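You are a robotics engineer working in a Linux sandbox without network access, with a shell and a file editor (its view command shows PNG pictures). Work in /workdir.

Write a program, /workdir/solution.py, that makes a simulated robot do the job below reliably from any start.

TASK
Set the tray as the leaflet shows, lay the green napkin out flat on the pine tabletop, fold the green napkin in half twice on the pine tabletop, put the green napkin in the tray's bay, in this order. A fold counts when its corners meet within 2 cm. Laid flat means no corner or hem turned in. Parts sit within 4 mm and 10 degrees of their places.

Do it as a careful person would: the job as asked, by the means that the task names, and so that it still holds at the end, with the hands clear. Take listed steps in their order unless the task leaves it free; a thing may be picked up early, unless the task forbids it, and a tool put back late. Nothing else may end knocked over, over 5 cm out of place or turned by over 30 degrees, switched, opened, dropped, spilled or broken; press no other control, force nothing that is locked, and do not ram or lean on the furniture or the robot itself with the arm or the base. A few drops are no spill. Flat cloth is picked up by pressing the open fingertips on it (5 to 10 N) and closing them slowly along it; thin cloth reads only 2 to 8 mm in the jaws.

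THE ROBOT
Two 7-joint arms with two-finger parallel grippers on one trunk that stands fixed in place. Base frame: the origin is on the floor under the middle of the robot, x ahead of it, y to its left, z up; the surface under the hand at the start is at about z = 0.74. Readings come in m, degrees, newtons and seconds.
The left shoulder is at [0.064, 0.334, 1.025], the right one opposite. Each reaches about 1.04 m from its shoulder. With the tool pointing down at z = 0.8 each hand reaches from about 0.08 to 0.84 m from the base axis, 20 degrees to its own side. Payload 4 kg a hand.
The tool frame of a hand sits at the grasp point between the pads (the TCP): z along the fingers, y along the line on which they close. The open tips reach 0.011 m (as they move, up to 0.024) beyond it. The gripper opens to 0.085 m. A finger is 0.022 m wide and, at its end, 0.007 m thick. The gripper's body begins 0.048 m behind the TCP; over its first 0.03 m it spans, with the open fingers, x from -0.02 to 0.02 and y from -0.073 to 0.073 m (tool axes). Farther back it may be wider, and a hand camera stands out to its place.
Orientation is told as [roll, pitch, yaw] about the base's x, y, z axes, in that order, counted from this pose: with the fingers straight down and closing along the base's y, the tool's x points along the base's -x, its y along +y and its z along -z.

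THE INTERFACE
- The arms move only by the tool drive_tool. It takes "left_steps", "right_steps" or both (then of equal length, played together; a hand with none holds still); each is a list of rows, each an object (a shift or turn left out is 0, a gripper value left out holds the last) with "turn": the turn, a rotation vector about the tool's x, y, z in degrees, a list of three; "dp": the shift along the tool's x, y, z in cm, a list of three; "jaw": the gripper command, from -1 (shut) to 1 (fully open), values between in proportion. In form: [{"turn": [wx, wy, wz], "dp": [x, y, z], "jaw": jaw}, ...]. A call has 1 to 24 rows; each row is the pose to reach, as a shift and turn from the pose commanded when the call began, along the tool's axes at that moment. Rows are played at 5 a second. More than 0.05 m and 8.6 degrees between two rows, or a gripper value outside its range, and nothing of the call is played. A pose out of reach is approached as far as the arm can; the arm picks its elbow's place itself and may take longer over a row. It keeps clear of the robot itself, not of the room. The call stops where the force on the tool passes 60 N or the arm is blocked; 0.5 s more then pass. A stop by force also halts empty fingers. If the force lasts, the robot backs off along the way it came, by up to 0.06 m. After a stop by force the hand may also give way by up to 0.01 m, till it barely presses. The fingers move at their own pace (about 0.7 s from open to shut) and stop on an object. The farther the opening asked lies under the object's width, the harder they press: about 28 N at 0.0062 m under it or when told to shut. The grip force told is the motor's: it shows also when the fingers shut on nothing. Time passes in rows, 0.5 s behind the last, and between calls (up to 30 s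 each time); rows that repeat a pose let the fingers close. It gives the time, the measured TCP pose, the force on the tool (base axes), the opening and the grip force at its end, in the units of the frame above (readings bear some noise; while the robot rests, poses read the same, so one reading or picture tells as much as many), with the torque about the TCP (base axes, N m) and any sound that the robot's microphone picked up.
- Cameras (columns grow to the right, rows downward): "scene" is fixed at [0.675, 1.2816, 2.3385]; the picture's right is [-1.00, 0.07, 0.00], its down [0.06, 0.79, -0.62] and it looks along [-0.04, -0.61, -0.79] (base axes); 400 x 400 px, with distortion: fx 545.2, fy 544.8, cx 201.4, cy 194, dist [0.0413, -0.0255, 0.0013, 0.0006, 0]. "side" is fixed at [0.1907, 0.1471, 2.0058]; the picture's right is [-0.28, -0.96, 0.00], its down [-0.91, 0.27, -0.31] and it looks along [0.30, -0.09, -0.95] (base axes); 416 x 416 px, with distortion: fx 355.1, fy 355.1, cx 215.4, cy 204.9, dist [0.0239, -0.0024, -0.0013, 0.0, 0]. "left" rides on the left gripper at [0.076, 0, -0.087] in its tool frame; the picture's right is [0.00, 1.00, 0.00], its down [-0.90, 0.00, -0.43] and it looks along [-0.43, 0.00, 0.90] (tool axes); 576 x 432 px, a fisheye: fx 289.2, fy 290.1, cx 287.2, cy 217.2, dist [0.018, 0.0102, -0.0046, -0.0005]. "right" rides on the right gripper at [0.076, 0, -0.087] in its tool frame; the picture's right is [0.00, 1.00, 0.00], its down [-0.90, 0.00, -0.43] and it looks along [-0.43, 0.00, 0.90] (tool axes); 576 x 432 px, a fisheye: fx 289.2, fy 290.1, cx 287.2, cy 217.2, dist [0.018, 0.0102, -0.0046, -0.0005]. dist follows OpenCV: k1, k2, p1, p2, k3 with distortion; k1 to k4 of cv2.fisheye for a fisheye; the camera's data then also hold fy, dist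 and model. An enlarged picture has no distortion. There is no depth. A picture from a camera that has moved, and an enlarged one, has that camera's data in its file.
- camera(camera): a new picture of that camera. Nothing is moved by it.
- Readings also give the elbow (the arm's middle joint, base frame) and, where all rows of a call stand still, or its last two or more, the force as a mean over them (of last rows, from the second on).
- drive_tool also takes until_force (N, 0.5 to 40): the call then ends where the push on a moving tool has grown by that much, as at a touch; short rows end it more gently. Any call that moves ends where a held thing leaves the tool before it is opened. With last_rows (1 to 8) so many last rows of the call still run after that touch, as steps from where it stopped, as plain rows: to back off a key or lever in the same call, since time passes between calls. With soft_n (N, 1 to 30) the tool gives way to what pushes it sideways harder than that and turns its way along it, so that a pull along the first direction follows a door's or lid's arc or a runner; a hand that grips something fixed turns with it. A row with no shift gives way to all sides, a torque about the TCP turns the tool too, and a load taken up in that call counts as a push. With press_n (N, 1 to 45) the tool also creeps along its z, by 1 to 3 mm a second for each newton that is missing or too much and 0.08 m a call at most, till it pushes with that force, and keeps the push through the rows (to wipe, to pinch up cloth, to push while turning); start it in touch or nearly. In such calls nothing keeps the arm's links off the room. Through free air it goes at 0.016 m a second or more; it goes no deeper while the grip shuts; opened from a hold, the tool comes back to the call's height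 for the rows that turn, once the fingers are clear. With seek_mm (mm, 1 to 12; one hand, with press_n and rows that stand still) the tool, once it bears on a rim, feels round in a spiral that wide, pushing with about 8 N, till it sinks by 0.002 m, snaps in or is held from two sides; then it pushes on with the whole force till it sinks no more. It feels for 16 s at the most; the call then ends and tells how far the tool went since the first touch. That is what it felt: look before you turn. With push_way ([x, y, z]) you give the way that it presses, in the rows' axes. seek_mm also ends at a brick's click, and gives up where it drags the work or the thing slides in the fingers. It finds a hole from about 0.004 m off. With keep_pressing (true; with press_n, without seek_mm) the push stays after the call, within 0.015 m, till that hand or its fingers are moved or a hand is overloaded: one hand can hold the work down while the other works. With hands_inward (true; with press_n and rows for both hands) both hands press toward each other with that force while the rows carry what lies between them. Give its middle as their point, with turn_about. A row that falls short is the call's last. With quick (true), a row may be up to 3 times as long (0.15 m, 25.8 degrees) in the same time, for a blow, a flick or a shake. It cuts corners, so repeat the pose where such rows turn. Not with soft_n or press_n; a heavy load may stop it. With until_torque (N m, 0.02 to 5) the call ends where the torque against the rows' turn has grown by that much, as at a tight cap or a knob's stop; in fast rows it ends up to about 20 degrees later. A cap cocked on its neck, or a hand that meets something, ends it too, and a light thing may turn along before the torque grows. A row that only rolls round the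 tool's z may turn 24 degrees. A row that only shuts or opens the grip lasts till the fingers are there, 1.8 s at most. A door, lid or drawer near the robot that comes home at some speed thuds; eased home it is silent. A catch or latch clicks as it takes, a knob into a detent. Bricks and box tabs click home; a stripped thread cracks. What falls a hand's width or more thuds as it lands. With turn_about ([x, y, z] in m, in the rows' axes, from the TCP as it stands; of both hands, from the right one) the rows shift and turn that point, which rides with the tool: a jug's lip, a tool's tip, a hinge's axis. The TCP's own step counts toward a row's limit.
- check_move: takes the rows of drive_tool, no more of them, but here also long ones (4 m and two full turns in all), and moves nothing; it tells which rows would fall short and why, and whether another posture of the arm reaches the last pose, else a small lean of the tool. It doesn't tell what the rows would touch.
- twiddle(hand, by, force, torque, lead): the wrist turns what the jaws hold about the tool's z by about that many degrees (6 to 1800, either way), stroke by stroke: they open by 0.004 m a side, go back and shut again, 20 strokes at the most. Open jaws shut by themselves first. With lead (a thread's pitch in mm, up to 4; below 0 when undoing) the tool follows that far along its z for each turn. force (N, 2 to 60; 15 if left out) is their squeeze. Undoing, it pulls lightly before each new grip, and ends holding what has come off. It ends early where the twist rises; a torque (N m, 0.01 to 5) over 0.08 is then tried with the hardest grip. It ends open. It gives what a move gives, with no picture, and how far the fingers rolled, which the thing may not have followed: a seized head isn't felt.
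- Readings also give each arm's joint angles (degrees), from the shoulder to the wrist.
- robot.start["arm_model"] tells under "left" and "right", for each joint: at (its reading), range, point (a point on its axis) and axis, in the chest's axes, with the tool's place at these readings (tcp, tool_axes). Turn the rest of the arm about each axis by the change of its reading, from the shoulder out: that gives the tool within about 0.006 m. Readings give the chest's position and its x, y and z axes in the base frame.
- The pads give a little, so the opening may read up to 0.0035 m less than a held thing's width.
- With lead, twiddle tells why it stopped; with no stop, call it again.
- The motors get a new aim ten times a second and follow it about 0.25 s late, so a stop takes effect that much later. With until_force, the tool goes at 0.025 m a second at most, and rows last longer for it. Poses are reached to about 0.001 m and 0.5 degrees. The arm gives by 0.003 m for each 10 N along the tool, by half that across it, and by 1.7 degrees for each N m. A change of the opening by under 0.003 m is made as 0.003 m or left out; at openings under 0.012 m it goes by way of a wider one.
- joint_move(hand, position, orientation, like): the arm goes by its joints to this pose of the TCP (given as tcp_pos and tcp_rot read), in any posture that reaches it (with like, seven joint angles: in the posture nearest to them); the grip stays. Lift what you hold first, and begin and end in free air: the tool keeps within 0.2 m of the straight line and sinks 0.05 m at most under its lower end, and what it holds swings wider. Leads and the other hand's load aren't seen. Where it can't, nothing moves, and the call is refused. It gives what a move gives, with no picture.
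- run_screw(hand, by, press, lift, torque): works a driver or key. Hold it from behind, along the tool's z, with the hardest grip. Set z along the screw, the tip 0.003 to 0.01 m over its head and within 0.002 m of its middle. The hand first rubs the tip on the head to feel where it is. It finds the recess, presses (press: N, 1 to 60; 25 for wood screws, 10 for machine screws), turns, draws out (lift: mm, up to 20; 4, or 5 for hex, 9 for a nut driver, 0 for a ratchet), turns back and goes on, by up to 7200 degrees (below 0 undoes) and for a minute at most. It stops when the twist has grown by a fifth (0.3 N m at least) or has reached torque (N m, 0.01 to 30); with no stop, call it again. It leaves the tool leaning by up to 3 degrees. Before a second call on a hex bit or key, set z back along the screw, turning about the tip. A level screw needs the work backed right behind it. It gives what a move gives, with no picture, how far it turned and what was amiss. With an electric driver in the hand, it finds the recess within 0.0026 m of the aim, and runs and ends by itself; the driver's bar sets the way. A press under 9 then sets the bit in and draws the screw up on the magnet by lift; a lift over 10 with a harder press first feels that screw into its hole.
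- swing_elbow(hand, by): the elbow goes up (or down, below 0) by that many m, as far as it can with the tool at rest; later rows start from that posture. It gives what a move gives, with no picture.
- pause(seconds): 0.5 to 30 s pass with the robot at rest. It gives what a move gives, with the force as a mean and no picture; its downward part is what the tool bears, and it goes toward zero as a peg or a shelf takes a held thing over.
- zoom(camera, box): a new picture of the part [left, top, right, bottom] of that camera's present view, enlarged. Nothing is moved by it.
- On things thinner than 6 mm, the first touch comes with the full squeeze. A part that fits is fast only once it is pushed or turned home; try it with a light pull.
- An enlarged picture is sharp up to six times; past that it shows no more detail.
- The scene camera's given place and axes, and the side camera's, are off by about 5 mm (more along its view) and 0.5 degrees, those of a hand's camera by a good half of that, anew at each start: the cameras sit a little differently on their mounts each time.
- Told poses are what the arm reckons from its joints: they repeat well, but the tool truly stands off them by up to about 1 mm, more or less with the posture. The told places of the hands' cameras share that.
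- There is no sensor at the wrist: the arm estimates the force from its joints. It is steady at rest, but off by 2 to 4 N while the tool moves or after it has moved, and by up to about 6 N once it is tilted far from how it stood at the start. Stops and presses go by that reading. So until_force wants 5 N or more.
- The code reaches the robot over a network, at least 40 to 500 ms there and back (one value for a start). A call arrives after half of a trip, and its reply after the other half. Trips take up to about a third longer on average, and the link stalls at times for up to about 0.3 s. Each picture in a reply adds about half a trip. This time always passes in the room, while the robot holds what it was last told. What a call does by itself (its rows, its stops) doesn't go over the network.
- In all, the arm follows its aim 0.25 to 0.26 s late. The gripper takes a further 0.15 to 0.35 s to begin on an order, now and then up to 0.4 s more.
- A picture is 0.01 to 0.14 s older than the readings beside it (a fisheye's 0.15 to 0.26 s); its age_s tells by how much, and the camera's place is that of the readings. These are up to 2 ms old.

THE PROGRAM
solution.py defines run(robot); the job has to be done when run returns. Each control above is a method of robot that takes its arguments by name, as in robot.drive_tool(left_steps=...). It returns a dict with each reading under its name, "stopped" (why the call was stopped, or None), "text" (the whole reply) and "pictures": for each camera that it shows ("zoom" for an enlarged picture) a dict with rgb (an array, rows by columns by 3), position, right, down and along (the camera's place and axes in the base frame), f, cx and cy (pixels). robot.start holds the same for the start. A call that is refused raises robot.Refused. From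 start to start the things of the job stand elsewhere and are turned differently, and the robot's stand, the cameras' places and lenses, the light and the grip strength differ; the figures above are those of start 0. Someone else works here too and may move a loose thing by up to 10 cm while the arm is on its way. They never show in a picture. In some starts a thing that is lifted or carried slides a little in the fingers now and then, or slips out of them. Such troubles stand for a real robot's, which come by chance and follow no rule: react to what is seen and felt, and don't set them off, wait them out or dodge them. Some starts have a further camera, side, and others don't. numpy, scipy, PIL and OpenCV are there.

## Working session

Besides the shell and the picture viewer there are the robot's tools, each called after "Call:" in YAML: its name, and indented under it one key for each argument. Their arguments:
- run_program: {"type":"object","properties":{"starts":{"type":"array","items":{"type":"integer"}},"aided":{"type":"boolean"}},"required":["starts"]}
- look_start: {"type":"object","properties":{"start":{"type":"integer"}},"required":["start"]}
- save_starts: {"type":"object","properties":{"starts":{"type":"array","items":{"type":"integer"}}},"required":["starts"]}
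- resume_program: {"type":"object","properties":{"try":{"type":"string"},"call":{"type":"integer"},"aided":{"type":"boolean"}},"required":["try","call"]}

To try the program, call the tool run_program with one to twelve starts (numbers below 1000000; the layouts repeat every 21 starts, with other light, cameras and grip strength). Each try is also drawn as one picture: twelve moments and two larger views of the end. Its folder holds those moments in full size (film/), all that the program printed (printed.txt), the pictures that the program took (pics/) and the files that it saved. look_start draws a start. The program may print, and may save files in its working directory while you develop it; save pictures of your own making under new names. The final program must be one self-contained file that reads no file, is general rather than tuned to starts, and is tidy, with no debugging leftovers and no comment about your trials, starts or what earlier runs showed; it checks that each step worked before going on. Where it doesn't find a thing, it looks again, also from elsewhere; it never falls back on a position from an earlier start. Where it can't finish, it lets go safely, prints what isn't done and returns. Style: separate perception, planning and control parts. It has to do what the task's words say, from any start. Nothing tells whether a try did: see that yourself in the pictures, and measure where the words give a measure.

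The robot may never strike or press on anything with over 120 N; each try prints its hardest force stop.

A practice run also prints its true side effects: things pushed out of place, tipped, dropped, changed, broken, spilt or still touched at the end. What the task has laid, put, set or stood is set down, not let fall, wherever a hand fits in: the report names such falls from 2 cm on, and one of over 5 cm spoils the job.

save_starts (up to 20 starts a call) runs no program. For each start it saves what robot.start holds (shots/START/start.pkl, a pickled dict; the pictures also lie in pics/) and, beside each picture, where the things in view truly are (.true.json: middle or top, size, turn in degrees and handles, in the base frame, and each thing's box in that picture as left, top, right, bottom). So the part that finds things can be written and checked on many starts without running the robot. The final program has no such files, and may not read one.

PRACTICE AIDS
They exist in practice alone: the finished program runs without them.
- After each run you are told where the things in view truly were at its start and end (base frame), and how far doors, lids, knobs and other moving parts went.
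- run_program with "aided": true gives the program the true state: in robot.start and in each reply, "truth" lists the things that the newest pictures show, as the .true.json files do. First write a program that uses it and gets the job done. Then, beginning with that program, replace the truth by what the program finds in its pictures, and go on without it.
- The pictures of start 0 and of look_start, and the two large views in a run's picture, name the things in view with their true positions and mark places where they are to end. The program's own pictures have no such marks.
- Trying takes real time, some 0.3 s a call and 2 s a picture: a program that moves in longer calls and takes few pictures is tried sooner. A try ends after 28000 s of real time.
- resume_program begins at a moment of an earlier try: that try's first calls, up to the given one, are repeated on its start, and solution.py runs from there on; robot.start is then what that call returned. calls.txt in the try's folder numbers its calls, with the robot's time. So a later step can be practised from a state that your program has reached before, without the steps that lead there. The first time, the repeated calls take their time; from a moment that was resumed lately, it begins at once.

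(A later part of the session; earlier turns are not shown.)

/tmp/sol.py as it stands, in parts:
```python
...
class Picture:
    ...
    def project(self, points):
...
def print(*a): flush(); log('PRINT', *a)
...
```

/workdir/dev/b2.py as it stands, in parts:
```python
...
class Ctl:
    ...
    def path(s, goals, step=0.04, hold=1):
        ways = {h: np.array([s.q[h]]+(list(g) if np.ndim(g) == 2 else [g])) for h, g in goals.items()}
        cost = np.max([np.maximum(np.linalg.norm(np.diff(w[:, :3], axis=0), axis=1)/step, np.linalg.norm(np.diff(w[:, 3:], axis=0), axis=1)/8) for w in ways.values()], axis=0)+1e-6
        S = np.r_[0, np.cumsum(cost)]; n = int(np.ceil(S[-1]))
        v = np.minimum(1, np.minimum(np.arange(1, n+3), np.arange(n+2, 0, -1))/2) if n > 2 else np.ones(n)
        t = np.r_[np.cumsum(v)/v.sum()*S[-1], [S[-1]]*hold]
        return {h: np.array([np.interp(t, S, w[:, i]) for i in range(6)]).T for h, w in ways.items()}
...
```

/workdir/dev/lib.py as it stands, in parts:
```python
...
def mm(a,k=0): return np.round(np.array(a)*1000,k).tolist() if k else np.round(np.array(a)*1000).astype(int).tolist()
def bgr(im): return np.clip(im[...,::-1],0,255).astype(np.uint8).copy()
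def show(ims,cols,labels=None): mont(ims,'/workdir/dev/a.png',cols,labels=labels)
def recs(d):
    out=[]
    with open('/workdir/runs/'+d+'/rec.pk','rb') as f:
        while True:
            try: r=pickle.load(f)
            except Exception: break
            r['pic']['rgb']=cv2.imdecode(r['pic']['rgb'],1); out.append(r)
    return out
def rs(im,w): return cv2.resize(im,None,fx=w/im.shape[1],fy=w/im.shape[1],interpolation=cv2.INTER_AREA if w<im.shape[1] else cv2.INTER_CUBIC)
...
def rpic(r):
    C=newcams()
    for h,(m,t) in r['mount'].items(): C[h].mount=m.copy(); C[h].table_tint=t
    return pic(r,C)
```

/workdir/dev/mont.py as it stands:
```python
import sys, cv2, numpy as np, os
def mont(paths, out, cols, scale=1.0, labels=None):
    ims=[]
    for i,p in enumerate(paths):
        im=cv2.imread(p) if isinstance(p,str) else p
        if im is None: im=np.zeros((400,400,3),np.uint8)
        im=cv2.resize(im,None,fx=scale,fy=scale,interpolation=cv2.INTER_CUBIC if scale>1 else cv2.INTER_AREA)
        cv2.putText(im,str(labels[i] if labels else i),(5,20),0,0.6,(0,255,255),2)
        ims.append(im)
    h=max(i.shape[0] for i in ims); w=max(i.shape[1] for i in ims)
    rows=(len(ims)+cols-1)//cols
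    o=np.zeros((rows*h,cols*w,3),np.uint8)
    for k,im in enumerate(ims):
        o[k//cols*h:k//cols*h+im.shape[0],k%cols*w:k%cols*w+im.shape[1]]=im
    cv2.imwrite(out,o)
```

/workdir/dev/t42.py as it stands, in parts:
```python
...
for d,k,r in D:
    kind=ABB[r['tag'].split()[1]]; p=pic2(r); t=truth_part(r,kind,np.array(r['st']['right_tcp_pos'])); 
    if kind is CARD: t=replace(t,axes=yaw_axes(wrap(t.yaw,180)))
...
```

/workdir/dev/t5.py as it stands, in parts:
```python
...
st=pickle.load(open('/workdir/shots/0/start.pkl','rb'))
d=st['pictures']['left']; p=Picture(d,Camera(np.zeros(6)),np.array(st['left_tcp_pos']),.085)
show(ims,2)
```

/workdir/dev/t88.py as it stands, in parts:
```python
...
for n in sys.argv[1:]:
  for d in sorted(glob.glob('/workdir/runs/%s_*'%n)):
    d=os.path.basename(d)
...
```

```bash
cd /workdir; cat dev/errs.py; for n in 042 043 047 048 049; do python dev/errs.py $n; done; cat dev/cl.py
```

```text
import glob,re,sys,numpy as np
A=[];B=[];E=[]
for g in sys.argv[1:]:
  for d in sorted(glob.glob('/workdir/runs/'+g+'_*')):
    t=open(d+'/log.txt').read()
    m1=re.search(r'ERR1 (\[.*?\]) (\[.*?\])',t); m2=re.search(r'ERR2 (\d+) (\[\[.*?\]\])',t); m3=re.search(r'END (\d+) (\[\[.*?\]\])',t)
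    if not m1: continue
    row=[d.split('/')[-1].replace('_start',' '),'L%d'%(int(d.split('start')[1])%21),eval(m1[1])[:2],eval(m1[2])[:2]]; E.append(row[2]+row[3])
    for m,L in((m2,A),(m3,B)):
        if m: C=np.array(eval(m[2]))[:,:2]; C=(C-C[2])[[1,0,3]]; L.append(C); row+=['|',m[1],*C.tolist()]
    print(' '.join(str(x).replace(', ',',') for x in row))
f=lambda a: str(np.round(a,1).tolist()).replace(', ',',')
for n,L in(('E1',E),('F2 C1,C0,C3',A),('END',B)):
    if L: print(n,f(np.mean(L,0)),'sd',f(np.std(L,0)))
043 2104 L4 [-9,10] [6,0] | 16 [1,-6] [1,10] [3,-1] | 15 [6,2] [-9,0] [2,2]
043 2110 L10 [-5,-3] [-1,-16] | 20 [-16,1] [4,5] [-8,-4] | 20 [4,-13] [0,6] [5,-7]
043 2111 L11 [-3,-5] [8,-9] | 17 [-9,-8] [-8,4] [-16,-5] | 20 [13,-4] [5,-4] [14,-14]
043 2114 L14 [-5,0] [1,-7] | 13 [-7,-1] [0,10] [-7,-1] | 13 [3,-5] [-4,0] [6,-8]
043 2115 L15 [-4,4] [1,-4] | 14 [-5,-1] [-8,10] [-8,-2] | 13 [4,-4] [0,-8] [7,-12]
043 2116 L16 [-5,-1] [4,-10] | 16 [-9,-3] [5,4] [-3,-6] | 14 [7,-6] [1,7] [9,-2]
043 2117 L17 [-1,-4] [-2,-15] | 17 [-15,2] [2,6] [-8,0] | 17 [3,-13] [1,4] [6,-10]
043 2118 L18 [-3,-3] [6,-7] | 13 [-7,-6] [3,4] [-9,-2] | 13 [4,-7] [-2,1] [1,-13]
043 2119 L19 [-1,1] [4,-4] | 11 [-6,-4] [-5,3] [-9,-4] | 12 [11,-1] [4,-5] [5,-11]
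043 2120 L20 [-3,8] [6,-3] | 10 [-6,-5] [-7,5] [-6,-1] | 10 [10,-2] [5,-5] [8,-4]
043 2128 L7 [4,13] [2,-6] | 18 [-6,-3] [-18,2] [-12,5] | 19 [14,0] [12,-14] [8,-13]
E1 [-3.2,1.8,3.2,-7.4] sd [3.1,5.8,3.1,4.7]
F2 C1,C0,C3 [[-7.7,-3.1],[-2.8,5.7],[-7.5,-1.9]] sd [[4.5,3.0],[6.7,2.8],[4.6,2.8]]
END [[7.2,-4.8],[1.2,-1.6],[6.5,-8.4]] sd [[3.9,4.6],[5.2,6.0],[3.3,4.9]]
047 2155 L13 [5,-3] [9,-8] | 14 [-8,-10] [-3,-10] [-8,-11] | 16 [13,-5] [15,-1] [13,-9]
047 2156 L14 [2,3] [13,-5] | 13 [-7,-11] [-7,-5] [-12,-5] | 16 [12,-5] [12,-5] [8,-14]
047 2157 L15 [-8,4] [8,-2] | 15 [-5,-9] [-6,7] [-5,-2] | 15 [12,-1] [-2,-6] [6,-7]
047 2158 L16 [6,4] [8,-6] | 13 [-9,-7] [0,-13] [-1,-9] | 21 [13,-4] [20,8] [9,-5]
047 2160 L18 [1,4] [9,-4] | 13 [-8,-7] [-7,-6] [-7,-10] | 14 [8,-7] [12,-7] [9,-10]
047 2163 L0 [-3,-2] [5,-10] | 13 [-10,-4] [-7,7] [-12,-2] | 16 [7,-6] [0,-4] [4,-15]
047 2164 L1 [1,-5] [3,-15] | 18 [-14,-2] [-5,1] [-16,-6] | 21 [2,-16] [3,-5] [6,-20]
047 2165 L2 [-1,-1] [5,-10] | 23 [-11,-4] [-8,-7] [-13,-20] | 22 [6,-10] [12,-6] [14,-17]
047 2170 L7 [6,4] [12,-13] | 22 [-17,-12] [-8,-7] [-11,0] | 24 [17,-17] [11,-3] [2,-12]
047 2171 L8 [-4,-4] [4,-3] | 15 [-6,-1] [4,2] [-7,-8] | 14 [-3,-8] [-2,2] [8,-10]
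047 2175 L12 [1,-1] [3,-10] | 16 [-12,-1] [-10,1] [-15,-4] | 21 [5,-11] [5,-11] [10,-19]
047 2191 L7 [2,4] [4,-6] | 11 [-7,-5] [-8,-2] [-9,-5] | 10 [6,-5] [7,-6] [6,-7]
E1 [0.7,0.6,6.9,-7.7] sd [4.0,3.4,3.3,3.9]
F2 C1,C0,C3 [[-9.5,-6.1],[-5.4,-2.7],[-9.7,-6.8]] sd [[3.4,3.7],[3.8,6.1],[4.1,5.1]]
END [[8.2,-7.9],[7.8,-3.7],[7.9,-12.1]] sd [[5.3,4.6],[6.8,4.7],[3.3,4.7]]
048 2205 L0 [-10,-3] [2,-7] | 17 [-7,-2] [5,10] [-3,-5] | 14 [6,-3] [1,8] [10,-3]
048 2206 L1 [-9,-3] [-1,-7] | 17 [-7,1] [6,4] [-4,-10] | 14 [1,-7] [1,6] [9,-6]
048 2208 L3 [-11,0] [1,-7] | 15 [-7,0] [6,7] [-1,-6] | 13 [4,-5] [1,8] [8,-2]
048 2209 L4 [-11,3] [-1,-3] | 17 [-4,0] [10,2] [7,-13] | 15 [1,-3] [-1,9] [10,9]
048 2212 L7 [-5,2] [0,-3] | 15 [-6,0] [8,6] [5,-3] | 12 [-1,-4] [0,8] [-1,4]
048 2213 L8 [-13,-6] [2,-4] | 18 [-5,-2] [7,9] [-2,-6] | 16 [3,-5] [-2,7] [10,-3]
048 2215 L10 [-6,-2] [-3,-7] | 13 [-7,4] [6,4] [-3,-4] | 16 [-2,-9] [1,7] [8,-7]
048 2217 L12 [-7,-3] [2,-9] | 22 [-9,-3] [12,4] [1,-9] | 23 [6,-12] [0,11] [11,-3]
048 2219 L14 [-7,-4] [-4,-10] | 16 [-9,5] [5,10] [-5,-3] | 15 [1,-7] [0,6] [8,-6]
048 2220 L15 [-8,3] [-1,-6] | 17 [-7,1] [6,1] [5,-11] | 14 [-1,-7] [0,7] [8,4]
048 2221 L16 [-8,1] [-2,-5] | 20 [-7,3] [11,0] [4,-14] | 17 [-2,-6] [-4,11] [10,3]
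048 2223 L18 [-7,0] [-2,-6] | 13 [-6,2] [0,4] [-6,-9] | 13 [0,-5] [-1,1] [8,-8]
E1 [-8.5,-1.0,-0.6,-6.2] sd [2.3,2.8,1.9,2.1]
F2 C1,C0,C3 [[-6.8,0.8],[6.8,5.1],[-0.2,-7.8]] sd [[1.4,2.3],[3.1,3.2],[4.2,3.6]]
END [[1.3,-6.1],[-0.3,7.4],[8.2,-1.5]] sd [[2.7,2.5],[1.4,2.5],[3.0,5.1]]
049 2231 L5 [-11,0] [2,-7] | 50 [-6,-3] [-37,-5] [-41,-13] | 55 [6,-4] [3,-36] [8,-53]
049 2232 L6 [-1,4] [8,-6] | 9 [-7,-6] [-3,2] [-3,-4] | 14 [13,-4] [6,-4] [9,-6]
049 2233 L7 [-3,-1] [8,-7] | 13 [-8,-6] [-6,6] [-9,-3] | 14 [10,-3] [0,-4] [9,-10]
049 2235 L9 [-4,2] [8,-5] | 13 [-6,-8] [-2,5] [-7,-5] | 11 [8,-4] [3,0] [4,-8]
049 2237 L11 [-9,-1] [7,-6] | 16 [-6,-8] [3,5] [-3,-9] | 16 [11,-3] [-4,2] [9,-3]
049 2239 L13 [0,-1] [2,-7] | 11 [-7,-1] [-3,1] [-10,-4] | 14 [5,-4] [6,3] [7,-11]
049 2242 L16 [-2,0] [8,-7] | 14 [-8,-7] [-3,3] [-13,1] | 28 [16,0] [7,-1] [5,-26]
049 2243 L17 [-5,0] [1,-8] | 14 [-8,-1] [1,1] [-4,-12] | 12 [3,-6] [1,2] [11,-3]
049 2245 L19 [-1,1] [10,-6] | 12 [-7,-9] [-6,1] [-8,-8] | 14 [13,-3] [6,-3] [10,-9]
049 2246 L20 [-11,2] [7,-5] | 17 [-5,-7] [-2,1] [-6,-15] | 13 [10,-1] [2,1] [11,-6]
E1 [-4.7,0.6,6.1,-6.4] sd [4.0,1.6,3.0,0.9]
F2 C1,C0,C3 [[-6.8,-5.6],[-5.8,2.0],[-10.4,-7.2]] sd [[1.0,2.8],[10.7,3.0],[10.6,4.8]]
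END [[9.5,-3.2],[3.0,-4.0],[8.3,-13.5]] sd [[3.8,1.6],[3.3,10.9],[2.2,14.6]]

# ---- cloth harness ----
def tnap():
    o = SPY.things('green napkin'); return np.array(o[0]['own_corners']) if o else None
def spread(C): return mm(max(norm(a-b) for a in C for b in C))
def peek(s, tag):
    old = SPY.tag; SPY.tag = tag; s.arms.look('left'); SPY.tag = old; return tnap()
def _surv(s, r, b, *a):
    h = s.sheet; C = tnap(); O = np.array([s.edge, 0, NAPKIN_Z])
    note('| S', mm([h.frame.x-s.edge, h.frame.y]), round(h.frame.yaw, 1), mm(2*h.half), 'rag', mm(h.ragged()), 'ov', mm([s.edge-h.corner(-1, k)[0] for k in (1, -1)]))
hook(NapkinJob, 'survey', _surv, tag='survey')
hook(NapkinJob, 'take_hem', lambda s, r, b, *a: note('hem', mm([s.arms.gap(h) for h in HANDS], 1), '' if r else 'MISS'), tag='hem')
def _far(s, r, b, hand, guess, ahead, leeway):
    C = tnap()
    if r is None: note('NOCORNER')
    else: note('cnr', mm(r[0]-s.edge), *[str(mm((r-c)[:2])).replace(' ', '') for c in (C if C is not None else []) if norm(c-r) < 0.03 and (C[:, 1].max()-C[:, 1].min() > 0.2)])
hook(NapkinJob, 'close_look', _far, tag=lambda s, h, g, a, l: 'near' if a > 0 else 'hem')
for nm in ('lay_flat', 'first_fold', 'second_fold', 'put_in_bay'):
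    def _aft(s, r, b, nm=nm):
        C = tnap()
        if C is not None:
            if nm == 'first_fold': note('ERR1', mm(C[3]-C[0]), mm(C[2]-C[1]))
            if nm == 'second_fold': note('ERR2', spread(C), mm((C-C.mean(0))[:, :2]))
            if nm == 'put_in_bay': note('END', spread(C), mm((C-C.mean(0))[:, :2]), mm(s.bench.tray.local(s.sheet.middle)-BAY_CENTRE), mm(2*s.sheet.half), SPY.things('green napkin')[0].get('top_z'))
        note('t%d' % SPY.last['time'], 'n%d' % SPY.n); flush()
    hook(NapkinJob, nm, _aft, lambda s, nm=nm: note(nm, 'k%d' % (SPY.k+1)), tag=nm)
for nm in ('lay_flat', 'first_fold', 'second_fold', 'put_in_bay'):
    hook(NapkinJob, nm, None, lambda s, nm=nm: dump(s.bench, step=nm, sheet=s.sheet and ((s.sheet.frame.x, s.sheet.frame.y, s.sheet.frame.yaw), s.sheet.half, s.sheet.outline)))
hook(NapkinJob, 'release', None, lambda s, *g: note('J', *np.round(SPY.last['right_joint angles']).astype(int)[[2, 4, 5]]))
hook(Arms, 'shut', lambda s, r, b, h: len(h) == 2 and note('F', *[round(SPY.last[k+'_force'][0]) for k in h]))
_fl = first_landing
def first_landing(targets, spacing, near_edge):
    y = (SPY.arms.pose('left')[1]+SPY.arms.pose('right')[1])/2; q = _fl(targets, spacing, near_edge)
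    note('FL dy', mm((targets['left'][1]+targets['right'][1])/2-y, 1), 'sk', mm((targets['left']-targets['right'])[0]/2, 1), 'cy', mm((q['left'][1]+q['right'][1])/2-y, 1), 'cs', mm((q['left']-q['right'])[0]/2, 1)); return q
hook(NapkinJob, 'release', None, lambda s, *g: peek(s, 'pre') is None)Traceback (most recent call last):
  File "/workdir/dev/errs.py", line 5, in <module>
    t=open(d+'/log.txt').read()
      ~~~~^^^^^^^^^^^^^^
FileNotFoundError: [Errno 2] No such file or directory: '/workdir/runs/042_start2100/log.txt'
```

```bash
cd /workdir; diff src_v2/q3_folds.py src/q3_folds.py; diff src_v2/r4_napkin.py src/r4_napkin.py; cat src/p4_napkin.py
```

```text
47a48,52
> def taut_spacing(grips):
>     """How far apart the hands hold the open napkin's hem, so that it is drawn straight even if it lay in ripples."""
>     return max(grips['left'][1] - grips['right'][1], OPEN[1] - 2 * HEM_INSET + 0.002) + 0.006
> 
> 
57a63
>     wider = max(0, 0.21 - norm(grips['left'] - grips['right']))
59c65
<             for back, aside, rise in ((0.01, 0.10, 0.16), (0.02, 0, 0.05), (0.032, 0, 0), (0, 0, 0))]
---
>             for back, aside, rise in ((0.01, wider, 0.16), (0.02, 0, 0.05), (0.032, 0, 0), (0, 0, 0))]
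78c84
< def first_landing(targets, y, spacing, near_edge):
---
> def first_landing(targets, spacing, near_edge):
80c86
<     released, and it cannot be shifted sideways without being skewed, so the two errors are shared."""
---
>     released, and the napkin, which is not quite square, is left its slant."""
82,83c88
<     share = (skew - (middle[1] - y)) / 2 + 0.0005
<     return hem_poses(np.array([middle[0] - 0.0145, y - share - 0.002, TABLE_Z + 0.013]), spacing, near_edge, skew=0.9 * share - 0.0021)
---
>     return hem_poses(np.r_[middle[:2] + [-0.021, 0.0045], TABLE_Z + 0.013], spacing, near_edge, skew=skew + 0.005)
86c91
< def second_landing(targets, y, spacing, near_edge):
---
> def second_landing(targets, spacing, near_edge):
88c93,99
<     return hem_poses(np.r_[targets['left'][:2] + [-0.0115, 0.006 - spacing / 2], TABLE_Z + 0.017], spacing, near_edge)
---
>     return hem_poses(np.r_[targets['left'][:2] + [-0.019, 0.0035 - spacing / 2], TABLE_Z + 0.017], spacing, near_edge)
> 
> 
> def way_off_hem(q, sweep):
>     """Poses that draw the open fingers off the hem. On the way they swing ahead from the wrist, to lay it over if it stays standing."""
>     swung = q + [sweep, 0, 0, 0, -np.degrees(sweep / HAND_LENGTH), 0]
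>     return [shifted(at, -back * tool_axes(at)[:, 2]) for at, back in ((q, 0.008), (swung, 0.010), (swung, 0.036))]
35c35
<             if self.take_hem(None, HEM_GAP) and self.fold(0.006, first_landing):
---
>             if self.take_hem(None, HEM_GAP) and self.fold(taut_spacing(self.grips), first_landing):
50c50
<             if self.take_hem(0.125, HEM_GAP) and self.fold(0.002, second_landing):
---
>             if self.take_hem(0.125, HEM_GAP) and self.fold(0.127, second_landing):
145c145
<         self.corners = {hand: self.close_look(hand, corner, -1, 0.015) for hand, corner in expected.items()}
---
>         self.corners = {hand: self.close_look(hand, corner, -1, 0.022) for hand, corner in expected.items()}
149a150
>             arms.shift(HANDS, [-0.004, 0, 0], gap=0.0)
150a152
>                 arms.shift(HANDS, 0.010 * UP, gap=0.0, step=0.005)
166,167c168,170
<     def fold(self, stretch, landing):
<         """Lays the held hem over onto the far one; tells whether the hands had hold of it all the way."""
---
>     def fold(self, spacing, landing):
>         """Lays the held hem over onto the far one, with the hands that far apart; tells whether they had hold of it all
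>         the way. They come down steeply at the end, or the upper layer would push the lower one along."""
169,170c172
<         y, spacing = (grips['left'][1] + grips['right'][1]) / 2, grips['left'][1] - grips['right'][1] + stretch
<         arc = fold_arc(y, spacing, self.edge)
---
>         arc = fold_arc((grips['left'][1] + grips['right'][1]) / 2, spacing, self.edge)
177,178c179,182
<         self.arms.move(landing(targets, y, spacing, self.edge), 0.0, step=0.01, hold=1)
<         self.release(0.018)
---
>         goals = landing(targets, spacing, self.edge)
>         for offset in ([-0.004, 0, 0.015], np.zeros(3)):
>             self.arms.move({hand: shifted(q, offset) for hand, q in goals.items()}, 0.0, step=0.01, hold=1)
>         self.release(0.018, 0.025)
189,190c193,194
<     def release(self, gap):
<         """Opens the fingers a little and draws them off the hem."""
---
>     def release(self, gap, sweep=0.0):
>         """Opens the fingers a little and takes them off the hem."""
193c197
<         arms.move({hand: shifted(arms.pose(hand), -0.036 * tool_axes(arms.pose(hand))[:, 2]) for hand in HANDS}, gap, step=0.012)
---
>         arms.move({hand: way_off_hem(arms.pose(hand), sweep) for hand in HANDS}, gap, step=0.008)


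@dataclass(frozen=True, eq=False)
class Sheet:
    """The napkin as it lies: a rectangle and the points seen on its outline."""
    frame: Frame
    half: np.ndarray
    outline: np.ndarray

    @property
    def middle(self):
        return self.frame.point((0, 0), TABLE_Z)

    def corner(self, ahead, left):
        """A corner, where the last stretches of its two sides meet."""
        inward = self.half - self.frame.local(self.outline) * [ahead, left]
        ends = [inward[(abs(inward[:, k] - 0.006) < 0.021) & (abs(inward[:, 1 - k] - 0.04) < 0.03), k] for k in (0, 1)]
        return self.frame.point((self.half - [np.percentile(end, 20) if len(end) > 20 else 0 for end in ends]) * [ahead, left], TABLE_Z)

    def ragged(self):
        """How far the outline strays from the rectangle, as it does at a corner or hem that is turned in."""
        return abs((abs(self.frame.local(self.outline)) - self.half).max(1)).max()

    def is_flat(self, size):
        """Whether it has its full size and all its corners."""
        tips = [norm(self.outline - self.corner(*signs)[:2]).min() for signs in product((-1, 1), repeat=2)]
        return abs(2 * self.half - size).max() < 0.024 and self.ragged() < 0.028 and max(tips) < 0.014

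    def mismatch(self, size):
        """About how far the corners of a fold along x are apart. Its longer layer exceeds the size by half of that."""
        return norm(np.maximum(2 * self.half - size, 0) * [2, 1])


def napkin_cover(picture, cells, cell, near_edge):
    """Which cells the napkin covers and which are in view. Its green checks tell it from everything else, and its
    cream ones from the tabletop round it. Overexposed pine looks green and is left out; so is what is grey, dark or
    glaring beyond the table's edge."""
    def nearby(values, mask):
        return cv2.blur(values * mask, (81, 81)) / (cv2.blur(np.float32(mask), (81, 81)) + 1e-3)

    def closed(mask, width):
        return cv2.morphologyEx(np.uint8(mask), cv2.MORPH_CLOSE, cv2.getStructuringElement(cv2.MORPH_ELLIPSE, (width, width)))

    seen = picture.sees(cells)
    tint, shade, glare, pale = (picture.sample(image, cells) for image in (picture.tint, picture.shade, picture.glare, picture.tinged(CREAM_TINT)))
    green = tint @ GREENNESS * seen * (picture.sample(picture.headroom, cells) > 0.1)
    checks = ndimage.binary_opening((green > 0.12) & (tint[..., 0] < -0.1) & (tint[..., 1] > -0.15), iterations=2)
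    close_by = ndimage.distance_transform_edt(~checks) * cell < 1.6 * CHECK_SIDE
    on_table = seen & (cells[..., 0] > near_edge + 0.004)
    cream = on_table & (pale > 0.55 * nearby(pale, on_table & checks) + 0.45 * nearby(np.clip(pale, 0, 0.8), on_table & ~close_by))
    clothlike = (tint[..., 1] > -0.19) & (shade > nearby(shade, checks & on_table) - 0.35) & (glare < 0.3)
    cover = ndimage.binary_opening(close_by & (cream | ((green > 0.06) & (on_table | clothlike))), iterations=2)
    cover = ndimage.binary_propagation(checks & cover, mask=closed(cover, 7))
    patches, count = ndimage.label(closed(cover, 33))
    sizes = np.bincount(patches[checks], minlength=count + 1)
    return ndimage.binary_fill_holes((patches == sizes.argmax()) & (patches > 0)), seen


def find_napkin(picture, centre, half, near_edge):
    """The napkin, or as much of it as lies within a level square; or None."""
    cell = 0.001
    cells = Frame(*centre[:2], 0).point(grid((-half, half), (-half, half), cell), centre[2])
    cover, seen = napkin_cover(picture, cells, cell, near_edge)
    if cover.sum() * cell ** 2 < 0.004:
        return None
    rim = cover & ~ndimage.binary_erosion(cover)
    outline = cells[rim & ndimage.binary_erosion(seen, iterations=5)][:, :2]
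    if len(outline) < 100:
        return None

    def sides(turn):
        """For each side of a rectangle so turned, its distance from the centre and how many points lie on it."""
        reaches = (outline - centre[:2]) @ unit(turn + np.r_[0:360:90])[:, :2].T
        bins = np.arange(-1.5 * half, 1.5 * half, cell)
        counts = ndimage.gaussian_filter1d(np.array([np.histogram(reach, bins)[0] for reach in reaches.T], float), 2)
        counts *= bins[1:] > reaches.max(0)[:, None] - 0.04
        return bins[counts.argmax(1)] + cell, counts.max(1)

    turn = max(np.r_[-45:45:1.5], key=lambda turn: sides(turn)[1].sum())
    turn = max(turn + np.r_[-1.5:1.6:0.25], key=lambda turn: sides(turn)[1].sum())
    reach = sides(turn)[0]
    frame = Frame(*Frame(*centre[:2], turn).point((reach[:2] - reach[2:]) / 2, 0)[:2], turn)
    return Sheet(frame, (reach[:2] + reach[2:]) / 2, outline)
```

```bash
cd /workdir; grep -h "^first_fold" runs/050*/log.txt | sed 's/| S[^|]*ov \[[^]]*\]//g' | cut -c1-260; echo;  grep -h "^first_fold" runs/049*/log.txt | sed 's/| S[^|]*ov \[[^]]*\]//g' | cut -c1-260; ls dev/*.py | tr '\n' ' '
```

```text
first_fold k61  cnr -9 [2,2] cnr -6 [-1,2] F -6 -5 hem [1.6, 1.6]  cnr 240 [0,0] cnr 251 [5,3] FL dy -7.7 sk -7.2 cy -3.2 cs -2.2 J 2 -42 52  ERR1 [-1, -4, -1] [6, -8, -1] t534 n304
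first_fold k55  cnr -12 [1,4] cnr -8 [-1,0] F -12 -6 hem [1.6, 1.6]  cnr 237 [-1,1] cnr 244 [4,-1] FL dy -9.5 sk -5.4 cy -5.0 cs -0.4 J -18 -24 43  ERR1 [-1, -1, -1] [4, -13, -1] t590 n257
first_fold k51   cnr -13 [4,0] cnr -11 [-1,3] F -13 -7 hem [1.6, 1.6]  cnr 243 [0,2] cnr 248 [4,-1] FL dy -3.6 sk -4.1 cy 0.9 cs 0.9 J -25 -31 18  ERR1 [1, 2, -1] [8, -6, -1] t519 n261
first_fold k56   cnr -12 [0,3] cnr -12 [-3,3] F -9 -5 hem [1.5, 1.5]  cnr 244 [0,-2] cnr 252 [5,1] FL dy -7.3 sk -4.3 cy -2.8 cs 0.7 J -24 -33 19 E57  ERR1 [-4, 6, -1] [5, -3, -1] t528 n271
first_fold k56  cnr -13 [1,0] cnr -8 [-1,0] F -3 -3 hem [1.6, 1.6]  cnr 246 [3,-2] cnr 244 [4,1] FL dy -7.5 sk -1.7 cy -3.0 cs 3.3 J -19 -35 27  ERR1 [1, -6, 0] [-5, -14, -1] t495 n255
first_fold k61  cnr -11 [-1,2] cnr -9 [-3,1] F -4 -3 hem [1.6, 1.6]  cnr 243 [1,-2] cnr 247 [3,-2] FL dy -12.2 sk -3.0 cy -7.7 cs 2.0 J -19 -28 34  ERR1 [-4, -3, -1] [5, -8, -2] t549 n277
first_fold k50   cnr -9 [1,3] cnr -8 [-1,1] F -8 -4 hem [1.5, 1.5]  cnr 238 [-1,-1] cnr 256 [4,0] FL dy -1.2 sk -9.5 cy 3.3 cs -4.5 J -18 -22 45  ERR1 [1, -2, -5] [4, -18, -1] t570 n256
first_fold k50   cnr -13 [1,2] cnr -10 [-1,2] F -10 -6 hem [1.6, 1.6]  cnr 241 [0,-2] cnr 247 [4,1] FL dy -6.9 sk -4.5 cy -2.4 cs 0.5 J -21 -31 26 E6  ERR1 [0, 0, -1] [3, -6, -2] t487 n246
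first_fold k53  cnr -9 [1,1] cnr -11 [-2,2] F -9 -2 hem [1.5, 1.5]  cnr 238 [0,0] cnr 250 [4,0] FL dy -13.1 sk -4.9 cy -8.6 cs 0.1 J -32 -10 30  ERR1 [-11, 2, 0] [15, -2, -1] t493 n255
first_fold k52   cnr -10 [2,1] cnr -9 [-1,-1] F -8 -3 hem [1.8, 1.8]  cnr 241 [1,0] cnr 251 [4,0] FL dy -3.3 sk -5.8 cy 1.2 cs -0.8 J -32 -9 32  ERR1 [1, -3, 0] [5, -10, -3] t512 n255

first_fold k51  cnr -9 [2,4] cnr -12 [-1,-1] F -12 -6 hem [1.6, 1.6]  cnr 241 [1,1] cnr 253 [5,-1] FL dy -12.2 sk -3.9 cy -7.2 cs 1.1 J -19 -23 43  ERR1 [-11, 0, 0] [2, -7, -2] t572 n256
first_fold k52    cnr -14 [2,3] cnr -10 [0,1] F -12 -8 hem [1.6, 1.6]  cnr 241 [-1,2] cnr 246 [4,0] FL dy -4.8 sk -4.0 cy 0.2 cs 1.0 J -33 -9 30  ERR1 [-1, 4, 0] [8, -6, -3] t496 n273
first_fold k62  cnr -11 [0,2] cnr -9 [-1,-2] F -7 -6 hem [1.6, 1.6]  cnr 239 [1,-2] cnr 245 [2,-1] FL dy -7.4 sk -3.9 cy -2.4 cs 1.1 J -19 -35 27  ERR1 [-3, -1, -1] [8, -7, -2] t540 n291
first_fold k51   cnr -13 [0,2] cnr -11 [-3,-1] F -9 -6 hem [1.7, 1.7]  cnr 244 [0,-2] cnr 249 [4,0] FL dy -9.3 sk -3.7 cy -4.3 cs 1.3 J -20 -33 27  ERR1 [-4, 2, 0] [8, -5, -2] t507 n252
first_fold k52  cnr -8 [1,0] cnr -7 [-1,-1] F -5 -5 hem [1.5, 1.5]  cnr 241 [2,-1] cnr 257 [6,0] FL dy -3.2 sk -8.5 cy 1.8 cs -3.5 J -32 -9 32  ERR1 [-9, -1, 0] [7, -6, -1] t529 n253
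first_fold k52  cnr -15 [-3,0] cnr -13 [-3,2] F -7 -5 hem [1.7, 1.7]  cnr 249 [1,-1] cnr 257 [5,1] FL dy -8.1 sk -5.0 cy -3.1 cs 0.0 J -17 -37 29  ERR1 [0, -1, -1] [2, -7, -4] t496 n247
first_fold k52  cnr -11 [1,2] cnr -10 [-2,2] F -10 -6 hem [1.5, 1.2]  cnr 237 [1,-1] cnr 254 [5,0] FL dy -4.5 sk -9.3 cy 0.5 cs -4.3 J -25 -32 20 E20  ERR1 [-2, 0, -1] [8, -7, -2] t478 n252
first_fold k55   cnr -12 [-1,2] cnr -12 [-2,0] F -6 -7 hem [1.5, 1.5]  cnr 247 [1,-1] cnr 255 [4,0] FL dy -8.1 sk -3.8 cy -3.1 cs 1.2 J -18 -35 28  ERR1 [-5, 0, 0] [1, -8, -2] t497 n276
first_fold k61  cnr -12 [-1,4] NOCORNER hem [39.7, 40.0] MISS lay_flat k64   t552 n292
first_fold k55  cnr -8 [2,2] cnr -8 [-1,4] F -14 -4 hem [1.6, 1.6]  cnr 244 [1,-1] cnr 256 [3,-1] FL dy -10.0 sk -6.0 cy -5.0 cs -1.0 J -19 -33 29 E32  ERR1 [-11, 2, 0] [7, -5, -2] t503 n253
dev/b2.py dev/base.py dev/c2.py dev/c3.py dev/cl.py dev/cloth.py dev/dbg.py dev/drops.py dev/e60.py dev/e61.py dev/e70.py dev/e71.py dev/e72.py dev/e73.py dev/ed.py dev/errs.py dev/first4.py dev/lib.py dev/m.py dev/mock.py dev/mont.py dev/notray.py dev/recs.py dev/show.py dev/solution_v2.py dev/t1.py dev/t10.py dev/t11.py dev/t12.py dev/t13.py dev/t14.py dev/t15.py dev/t16.py dev/t17.py dev/t18.py dev/t19.py dev/t2.py dev/t20.py dev/t21.py dev/t22.py dev/t23.py dev/t24.py dev/t25.py dev/t26.py dev/t27.py dev/t28.py dev/t29.py dev/t3.py dev/t30.py dev/t31.py dev/t32.py dev/t33.py dev/t4.py dev/t40.py dev/t41.py dev/t42.py dev/t43.py dev/t44.py dev/t45.py dev/t46.py dev/t47.py dev/t48.py dev/t49.py dev/t5.py dev/t50.py dev/t6.py dev/t60.py dev/t61.py dev/t62.py dev/t7.py dev/t70.py dev/t71.py dev/t72.py dev/t73.py dev/t74.py dev/t75.py dev/t76.py dev/t8.py dev/t80.py dev/t81.py dev/t82.py dev/t83.py dev/t84.py dev/t85.py dev/t86.py dev/t87.py dev/t88.py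 dev/t9.py dev/topple.py dev/truth.py dev/v.py dev/x1.py dev/x2.py dev/x3.py 
```

```bash
cd /workdir/dev; cat > t89.py <<'E'
from lib import *
def tn(r):
    o=[o for o in r['truth'] if o['name']=='green napkin']; return np.array(o[0]['own_corners']) if o else None
f=lambda a: str(mm(a)).replace(' ','')
for n in sys.argv[1:]:
  for d in sorted(glob.glob('/workdir/runs/%s_*'%n)):
    d=os.path.basename(d); R=recs(d); pre=[i for i,r in enumerate(R) if r['tag']=='pre' and r['cam']=='left']
    if len(pre)<2: continue
    i=pre[0]; h=max(j for j in range(i) if R[j]['tag']=='hem'); H,N,P,Q=tn(R[h]),tn(R[i-1]),tn(R[i]),tn(R[i+1])
    if any(x is None for x in (H,N,P,Q)): continue
    st=R[i]['st']
    print(d[-4:],'w',mm([H[0,1]-H[1,1],N[0,1]-N[1,1],P[0,1]-P[1,1],Q[0,1]-Q[1,1],Q[3,1]-Q[2,1]]),'pre',f(P[3]-P[0]),f(P[2]-P[1]),'low',f((P-N)[3,:2]),f((P-N)[2,:2]),'rel C0,C1,C2,C3',*[f(x) for x in (Q-P)[:,:2]],'post',f((Q[3]-Q[0])[:2]),f((Q[2]-Q[1])[:2]))
E
python t89.py 048 049 050
```

```text
2205 w [353, 353, 355, 346, 350] pre [19,-12,-20] [24,-4,-20] low [1,-6] [-1,0] rel C0,C1,C2,C3 [29,-6] [22,3] [0,0] [0,3] post [-10,-3] [2,-7]
2206 w [352, 352, 353, 345, 349] pre [19,-9,-21] [16,-4,-17] low [-2,-3] [0,0] rel C0,C1,C2,C3 [29,-5] [17,3] [0,0] [1,1] post [-9,-3] [-1,-7]
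2208 w [354, 353, 354, 345, 352] pre [18,-4,-23] [23,-3,-18] low [0,0] [-1,0] rel C0,C1,C2,C3 [28,-5] [22,4] [0,0] [-1,-1] post [-11,0] [1,-7]
2209 w [352, 351, 353, 344, 350] pre [12,-2,-19] [23,1,-24] low [-4,0] [-1,3] rel C0,C1,C2,C3 [25,-6] [25,3] [1,-1] [2,-1] post [-11,3] [-1,-3]
2212 w [332, 352, 354, 347, 352] pre [24,0,-29] [26,2,-24] low [0,-1] [-2,0] rel C0,C1,C2,C3 [29,-2] [26,5] [0,0] [0,0] post [-5,2] [0,-3]
2213 w [353, 354, 356, 347, 345] pre [12,-12,-23] [22,1,-20] low [-3,-8] [-2,-1] rel C0,C1,C2,C3 [26,-3] [21,6] [1,1] [1,3] post [-13,-6] [2,-4]
2215 w [354, 352, 353, 347, 352] pre [19,-3,-23] [20,-2,-19] low [0,0] [-1,0] rel C0,C1,C2,C3 [25,-1] [23,5] [0,0] [0,0] post [-6,-2] [-3,-7]
2217 w [353, 347, 349, 345, 351] pre [11,-4,-21] [23,-7,-21] low [-4,-1] [0,0] rel C0,C1,C2,C3 [19,-1] [21,3] [0,1] [1,0] post [-7,-3] [2,-9]
2219 w [351, 353, 352, 347, 353] pre [20,-4,-26] [18,-6,-19] low [0,0] [-4,0] rel C0,C1,C2,C3 [27,0] [24,5] [2,1] [0,0] post [-7,-4] [-4,-10]
2220 w [352, 347, 348, 344, 353] pre [21,1,-20] [26,-2,-24] low [0,0] [0,3] rel C0,C1,C2,C3 [29,-2] [27,2] [0,-2] [0,0] post [-8,3] [-1,-6]
2221 w [352, 348, 350, 345, 351] pre [18,-2,-24] [27,-2,-26] low [0,-1] [0,3] rel C0,C1,C2,C3 [26,-3] [29,2] [0,-1] [0,0] post [-8,1] [-2,-5]
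2223 w [353, 353, 355, 347, 353] pre [19,-5,-21] [28,-2,-25] low [-1,-1] [0,1] rel C0,C1,C2,C3 [26,-4] [30,4] [0,0] [0,1] post [-7,0] [-2,-6]
2231 w [353, 354, 355, 343, 350] pre [24,-6,-21] [32,0,-24] low [3,-2] [2,2] rel C0,C1,C2,C3 [34,-6] [30,6] [0,-1] [-1,0] post [-11,0] [2,-7]
2232 w [353, 348, 349, 343, 353] pre [27,-1,-25] [28,-5,-21] low [0,0] [-2,1] rel C0,C1,C2,C3 [28,-6] [21,0] [1,-1] [0,-1] post [-1,4] [8,-6]
2233 w [337, 346, 348, 346, 352] pre [23,-2,-25] [29,-6,-21] low [0,0] [0,0] rel C0,C1,C2,C3 [26,-1] [21,1] [0,0] [0,0] post [-3,-1] [8,-7]
2235 w [352, 350, 352, 346, 353] pre [23,-2,-22] [29,-4,-20] low [-1,0] [0,0] rel C0,C1,C2,C3 [27,-4] [21,2] [0,1] [0,0] post [-4,2] [8,-5]
2237 w [353, 352, 354, 346, 351] pre [19,-11,-23] [26,-5,-18] low [-1,-5] [0,0] rel C0,C1,C2,C3 [29,-7] [19,1] [0,0] [1,3] post [-9,-1] [7,-6]
2239 w [354, 352, 353, 347, 353] pre [27,-4,-23] [31,-4,-26] low [0,0] [0,0] rel C0,C1,C2,C3 [27,-3] [29,3] [0,0] [0,0] post [0,-1] [2,-7]
2242 w [354, 348, 351, 344, 351] pre [22,-6,-20] [29,-4,-21] low [-2,-4] [0,0] rel C0,C1,C2,C3 [25,-4] [21,3] [0,0] [1,2] post [-2,0] [8,-7]
2243 w [353, 351, 353, 345, 353] pre [23,-3,-20] [31,-2,-25] low [-1,0] [0,2] rel C0,C1,C2,C3 [28,-3] [30,5] [0,-1] [0,0] post [-5,0] [1,-8]
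2245 w [353, 350, 351, 345, 352] pre [29,-5,-26] [29,-6,-19] low [-1,-1] [-2,0] rel C0,C1,C2,C3 [30,-6] [19,0] [0,0] [0,0] post [-1,1] [10,-6]
2246 w [353, 351, 354, 343, 350] pre [23,-6,-19] [28,-2,-19] low [3,-3] [0,-1] rel C0,C1,C2,C3 [35,-7] [21,4] [0,1] [1,1] post [-11,2] [7,-5]
2228 w [353, 352, 355, 347, 351] pre [21,-9,-22] [25,-4,-19] low [-1,-3] [0,0] rel C0,C1,C2,C3 [23,-4] [19,4] [0,0] [1,1] post [-1,-4] [6,-8]
2231 w [353, 334, 334, 341, 353] pre [25,0,-19] [30,-19,-24] low [-1,0] [1,0] rel C0,C1,C2,C3 [26,1] [26,-6] [0,0] [0,0] post [-1,-1] [4,-13]
2238 w [354, 347, 348, 345, 353] pre [26,0,-26] [30,-5,-22] low [0,0] [-1,1] rel C0,C1,C2,C3 [25,-2] [22,1] [0,0] [0,0] post [1,2] [8,-6]
2242 w [354, 348, 349, 342, 351] pre [25,0,-24] [31,-2,-25] low [-1,-1] [0,2] rel C0,C1,C2,C3 [29,-7] [26,0] [0,-1] [0,-1] post [-4,6] [5,-3]
2247 w [353, 345, 345, 345, 353] pre [24,-4,-26] [27,-12,-26] low [1,0] [0,1] rel C0,C1,C2,C3 [23,2] [32,2] [0,0] [0,0] post [1,-6] [-5,-14]
2248 w [354, 345, 346, 347, 352] pre [17,-4,-20] [33,-10,-26] low [-7,0] [4,-1] rel C0,C1,C2,C3 [21,-2] [28,-3] [0,-1] [0,-1] post [-4,-3] [5,-8]
2250 w [352, 330, 330, 337, 353] pre [21,2,-19] [28,-21,-27] low [-2,0] [0,0] rel C0,C1,C2,C3 [20,4] [24,-3] [0,0] [0,0] post [1,-2] [4,-18]
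2251 w [354, 351, 353, 345, 351] pre [27,-4,-24] [30,1,-24] low [0,-3] [0,3] rel C0,C1,C2,C3 [27,-3] [27,5] [0,-2] [0,1] post [0,0] [3,-6]
2255 w [351, 352, 353, 344, 348] pre [24,-6,-20] [33,-2,-22] low [2,-1] [3,0] rel C0,C1,C2,C3 [34,-8] [19,1] [1,1] [-1,0] post [-11,2] [15,-2]
2261 w [352, 352, 353, 346, 353] pre [21,-6,-22] [27,-6,-19] low [-1,-1] [0,0] rel C0,C1,C2,C3 [20,-2] [22,5] [0,1] [0,1] post [1,-3] [5,-10]
```

```bash
cd /workdir/dev; cat > t90.py <<'E'
from lib import *
def tn(r):
    o=[o for o in r['truth'] if o['name']=='green napkin']; return np.array(o[0]['own_corners']) if o else None
ims=[];lab=[]
for d in sys.argv[1:]:
    R=recs(d); pre=[i for i,r in enumerate(R) if r['tag']=='pre' and r['cam']=='left']; i=pre[0]; h=max(j for j in range(i) if R[j]['tag']=='hem')
    for k in (h,i-1,i+1):
        r=R[k]; p=rpic(r); im=bgr(p.rgb); C=tn(r)
        for j,c in enumerate(C): 
            u=p.project(c); cv2.circle(im,tuple(np.round(u).astype(int).tolist()),3,(0,0,255),-1); cv2.putText(im,str(j),tuple(np.round(u+4).astype(int).tolist()),0,.5,(0,0,255))
        ims.append(rs(im,520)); lab.append(d[-4:]+' '+r['tag']+' '+r['cam'])
        print(d,r['tag'],mm(C[1]-r['st']['right_tcp_pos']),mm(C[0]-r['st']['left_tcp_pos']),r['st']['right_finger_gap'])
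show(ims,3,lab)
E
python t90.py 050_start2231 050_start2250 049_start2231
```

```text
050_start2231 hem [39, -7, -15] [34, 5, -15] 0.0406
050_start2231 near [0, 14, -7] [0, -4, -13] 0.0016
050_start2231 survey [87, 278, -228] [134, 173, -367] 0.085
050_start2250 hem [39, -7, -15] [36, 4, -14] 0.0405
050_start2250 near [0, 16, -5] [0, -4, -14] 0.0015
050_start2250 survey [98, 288, -228] [133, 184, -363] 0.0853
049_start2231 hem [35, -5, -15] [35, 6, -13] 0.0402
049_start2231 near [0, -3, -9] [0, 0, -11] 0.0016
049_start2231 survey [98, 269, -227] [150, 170, -370] 0.085
```

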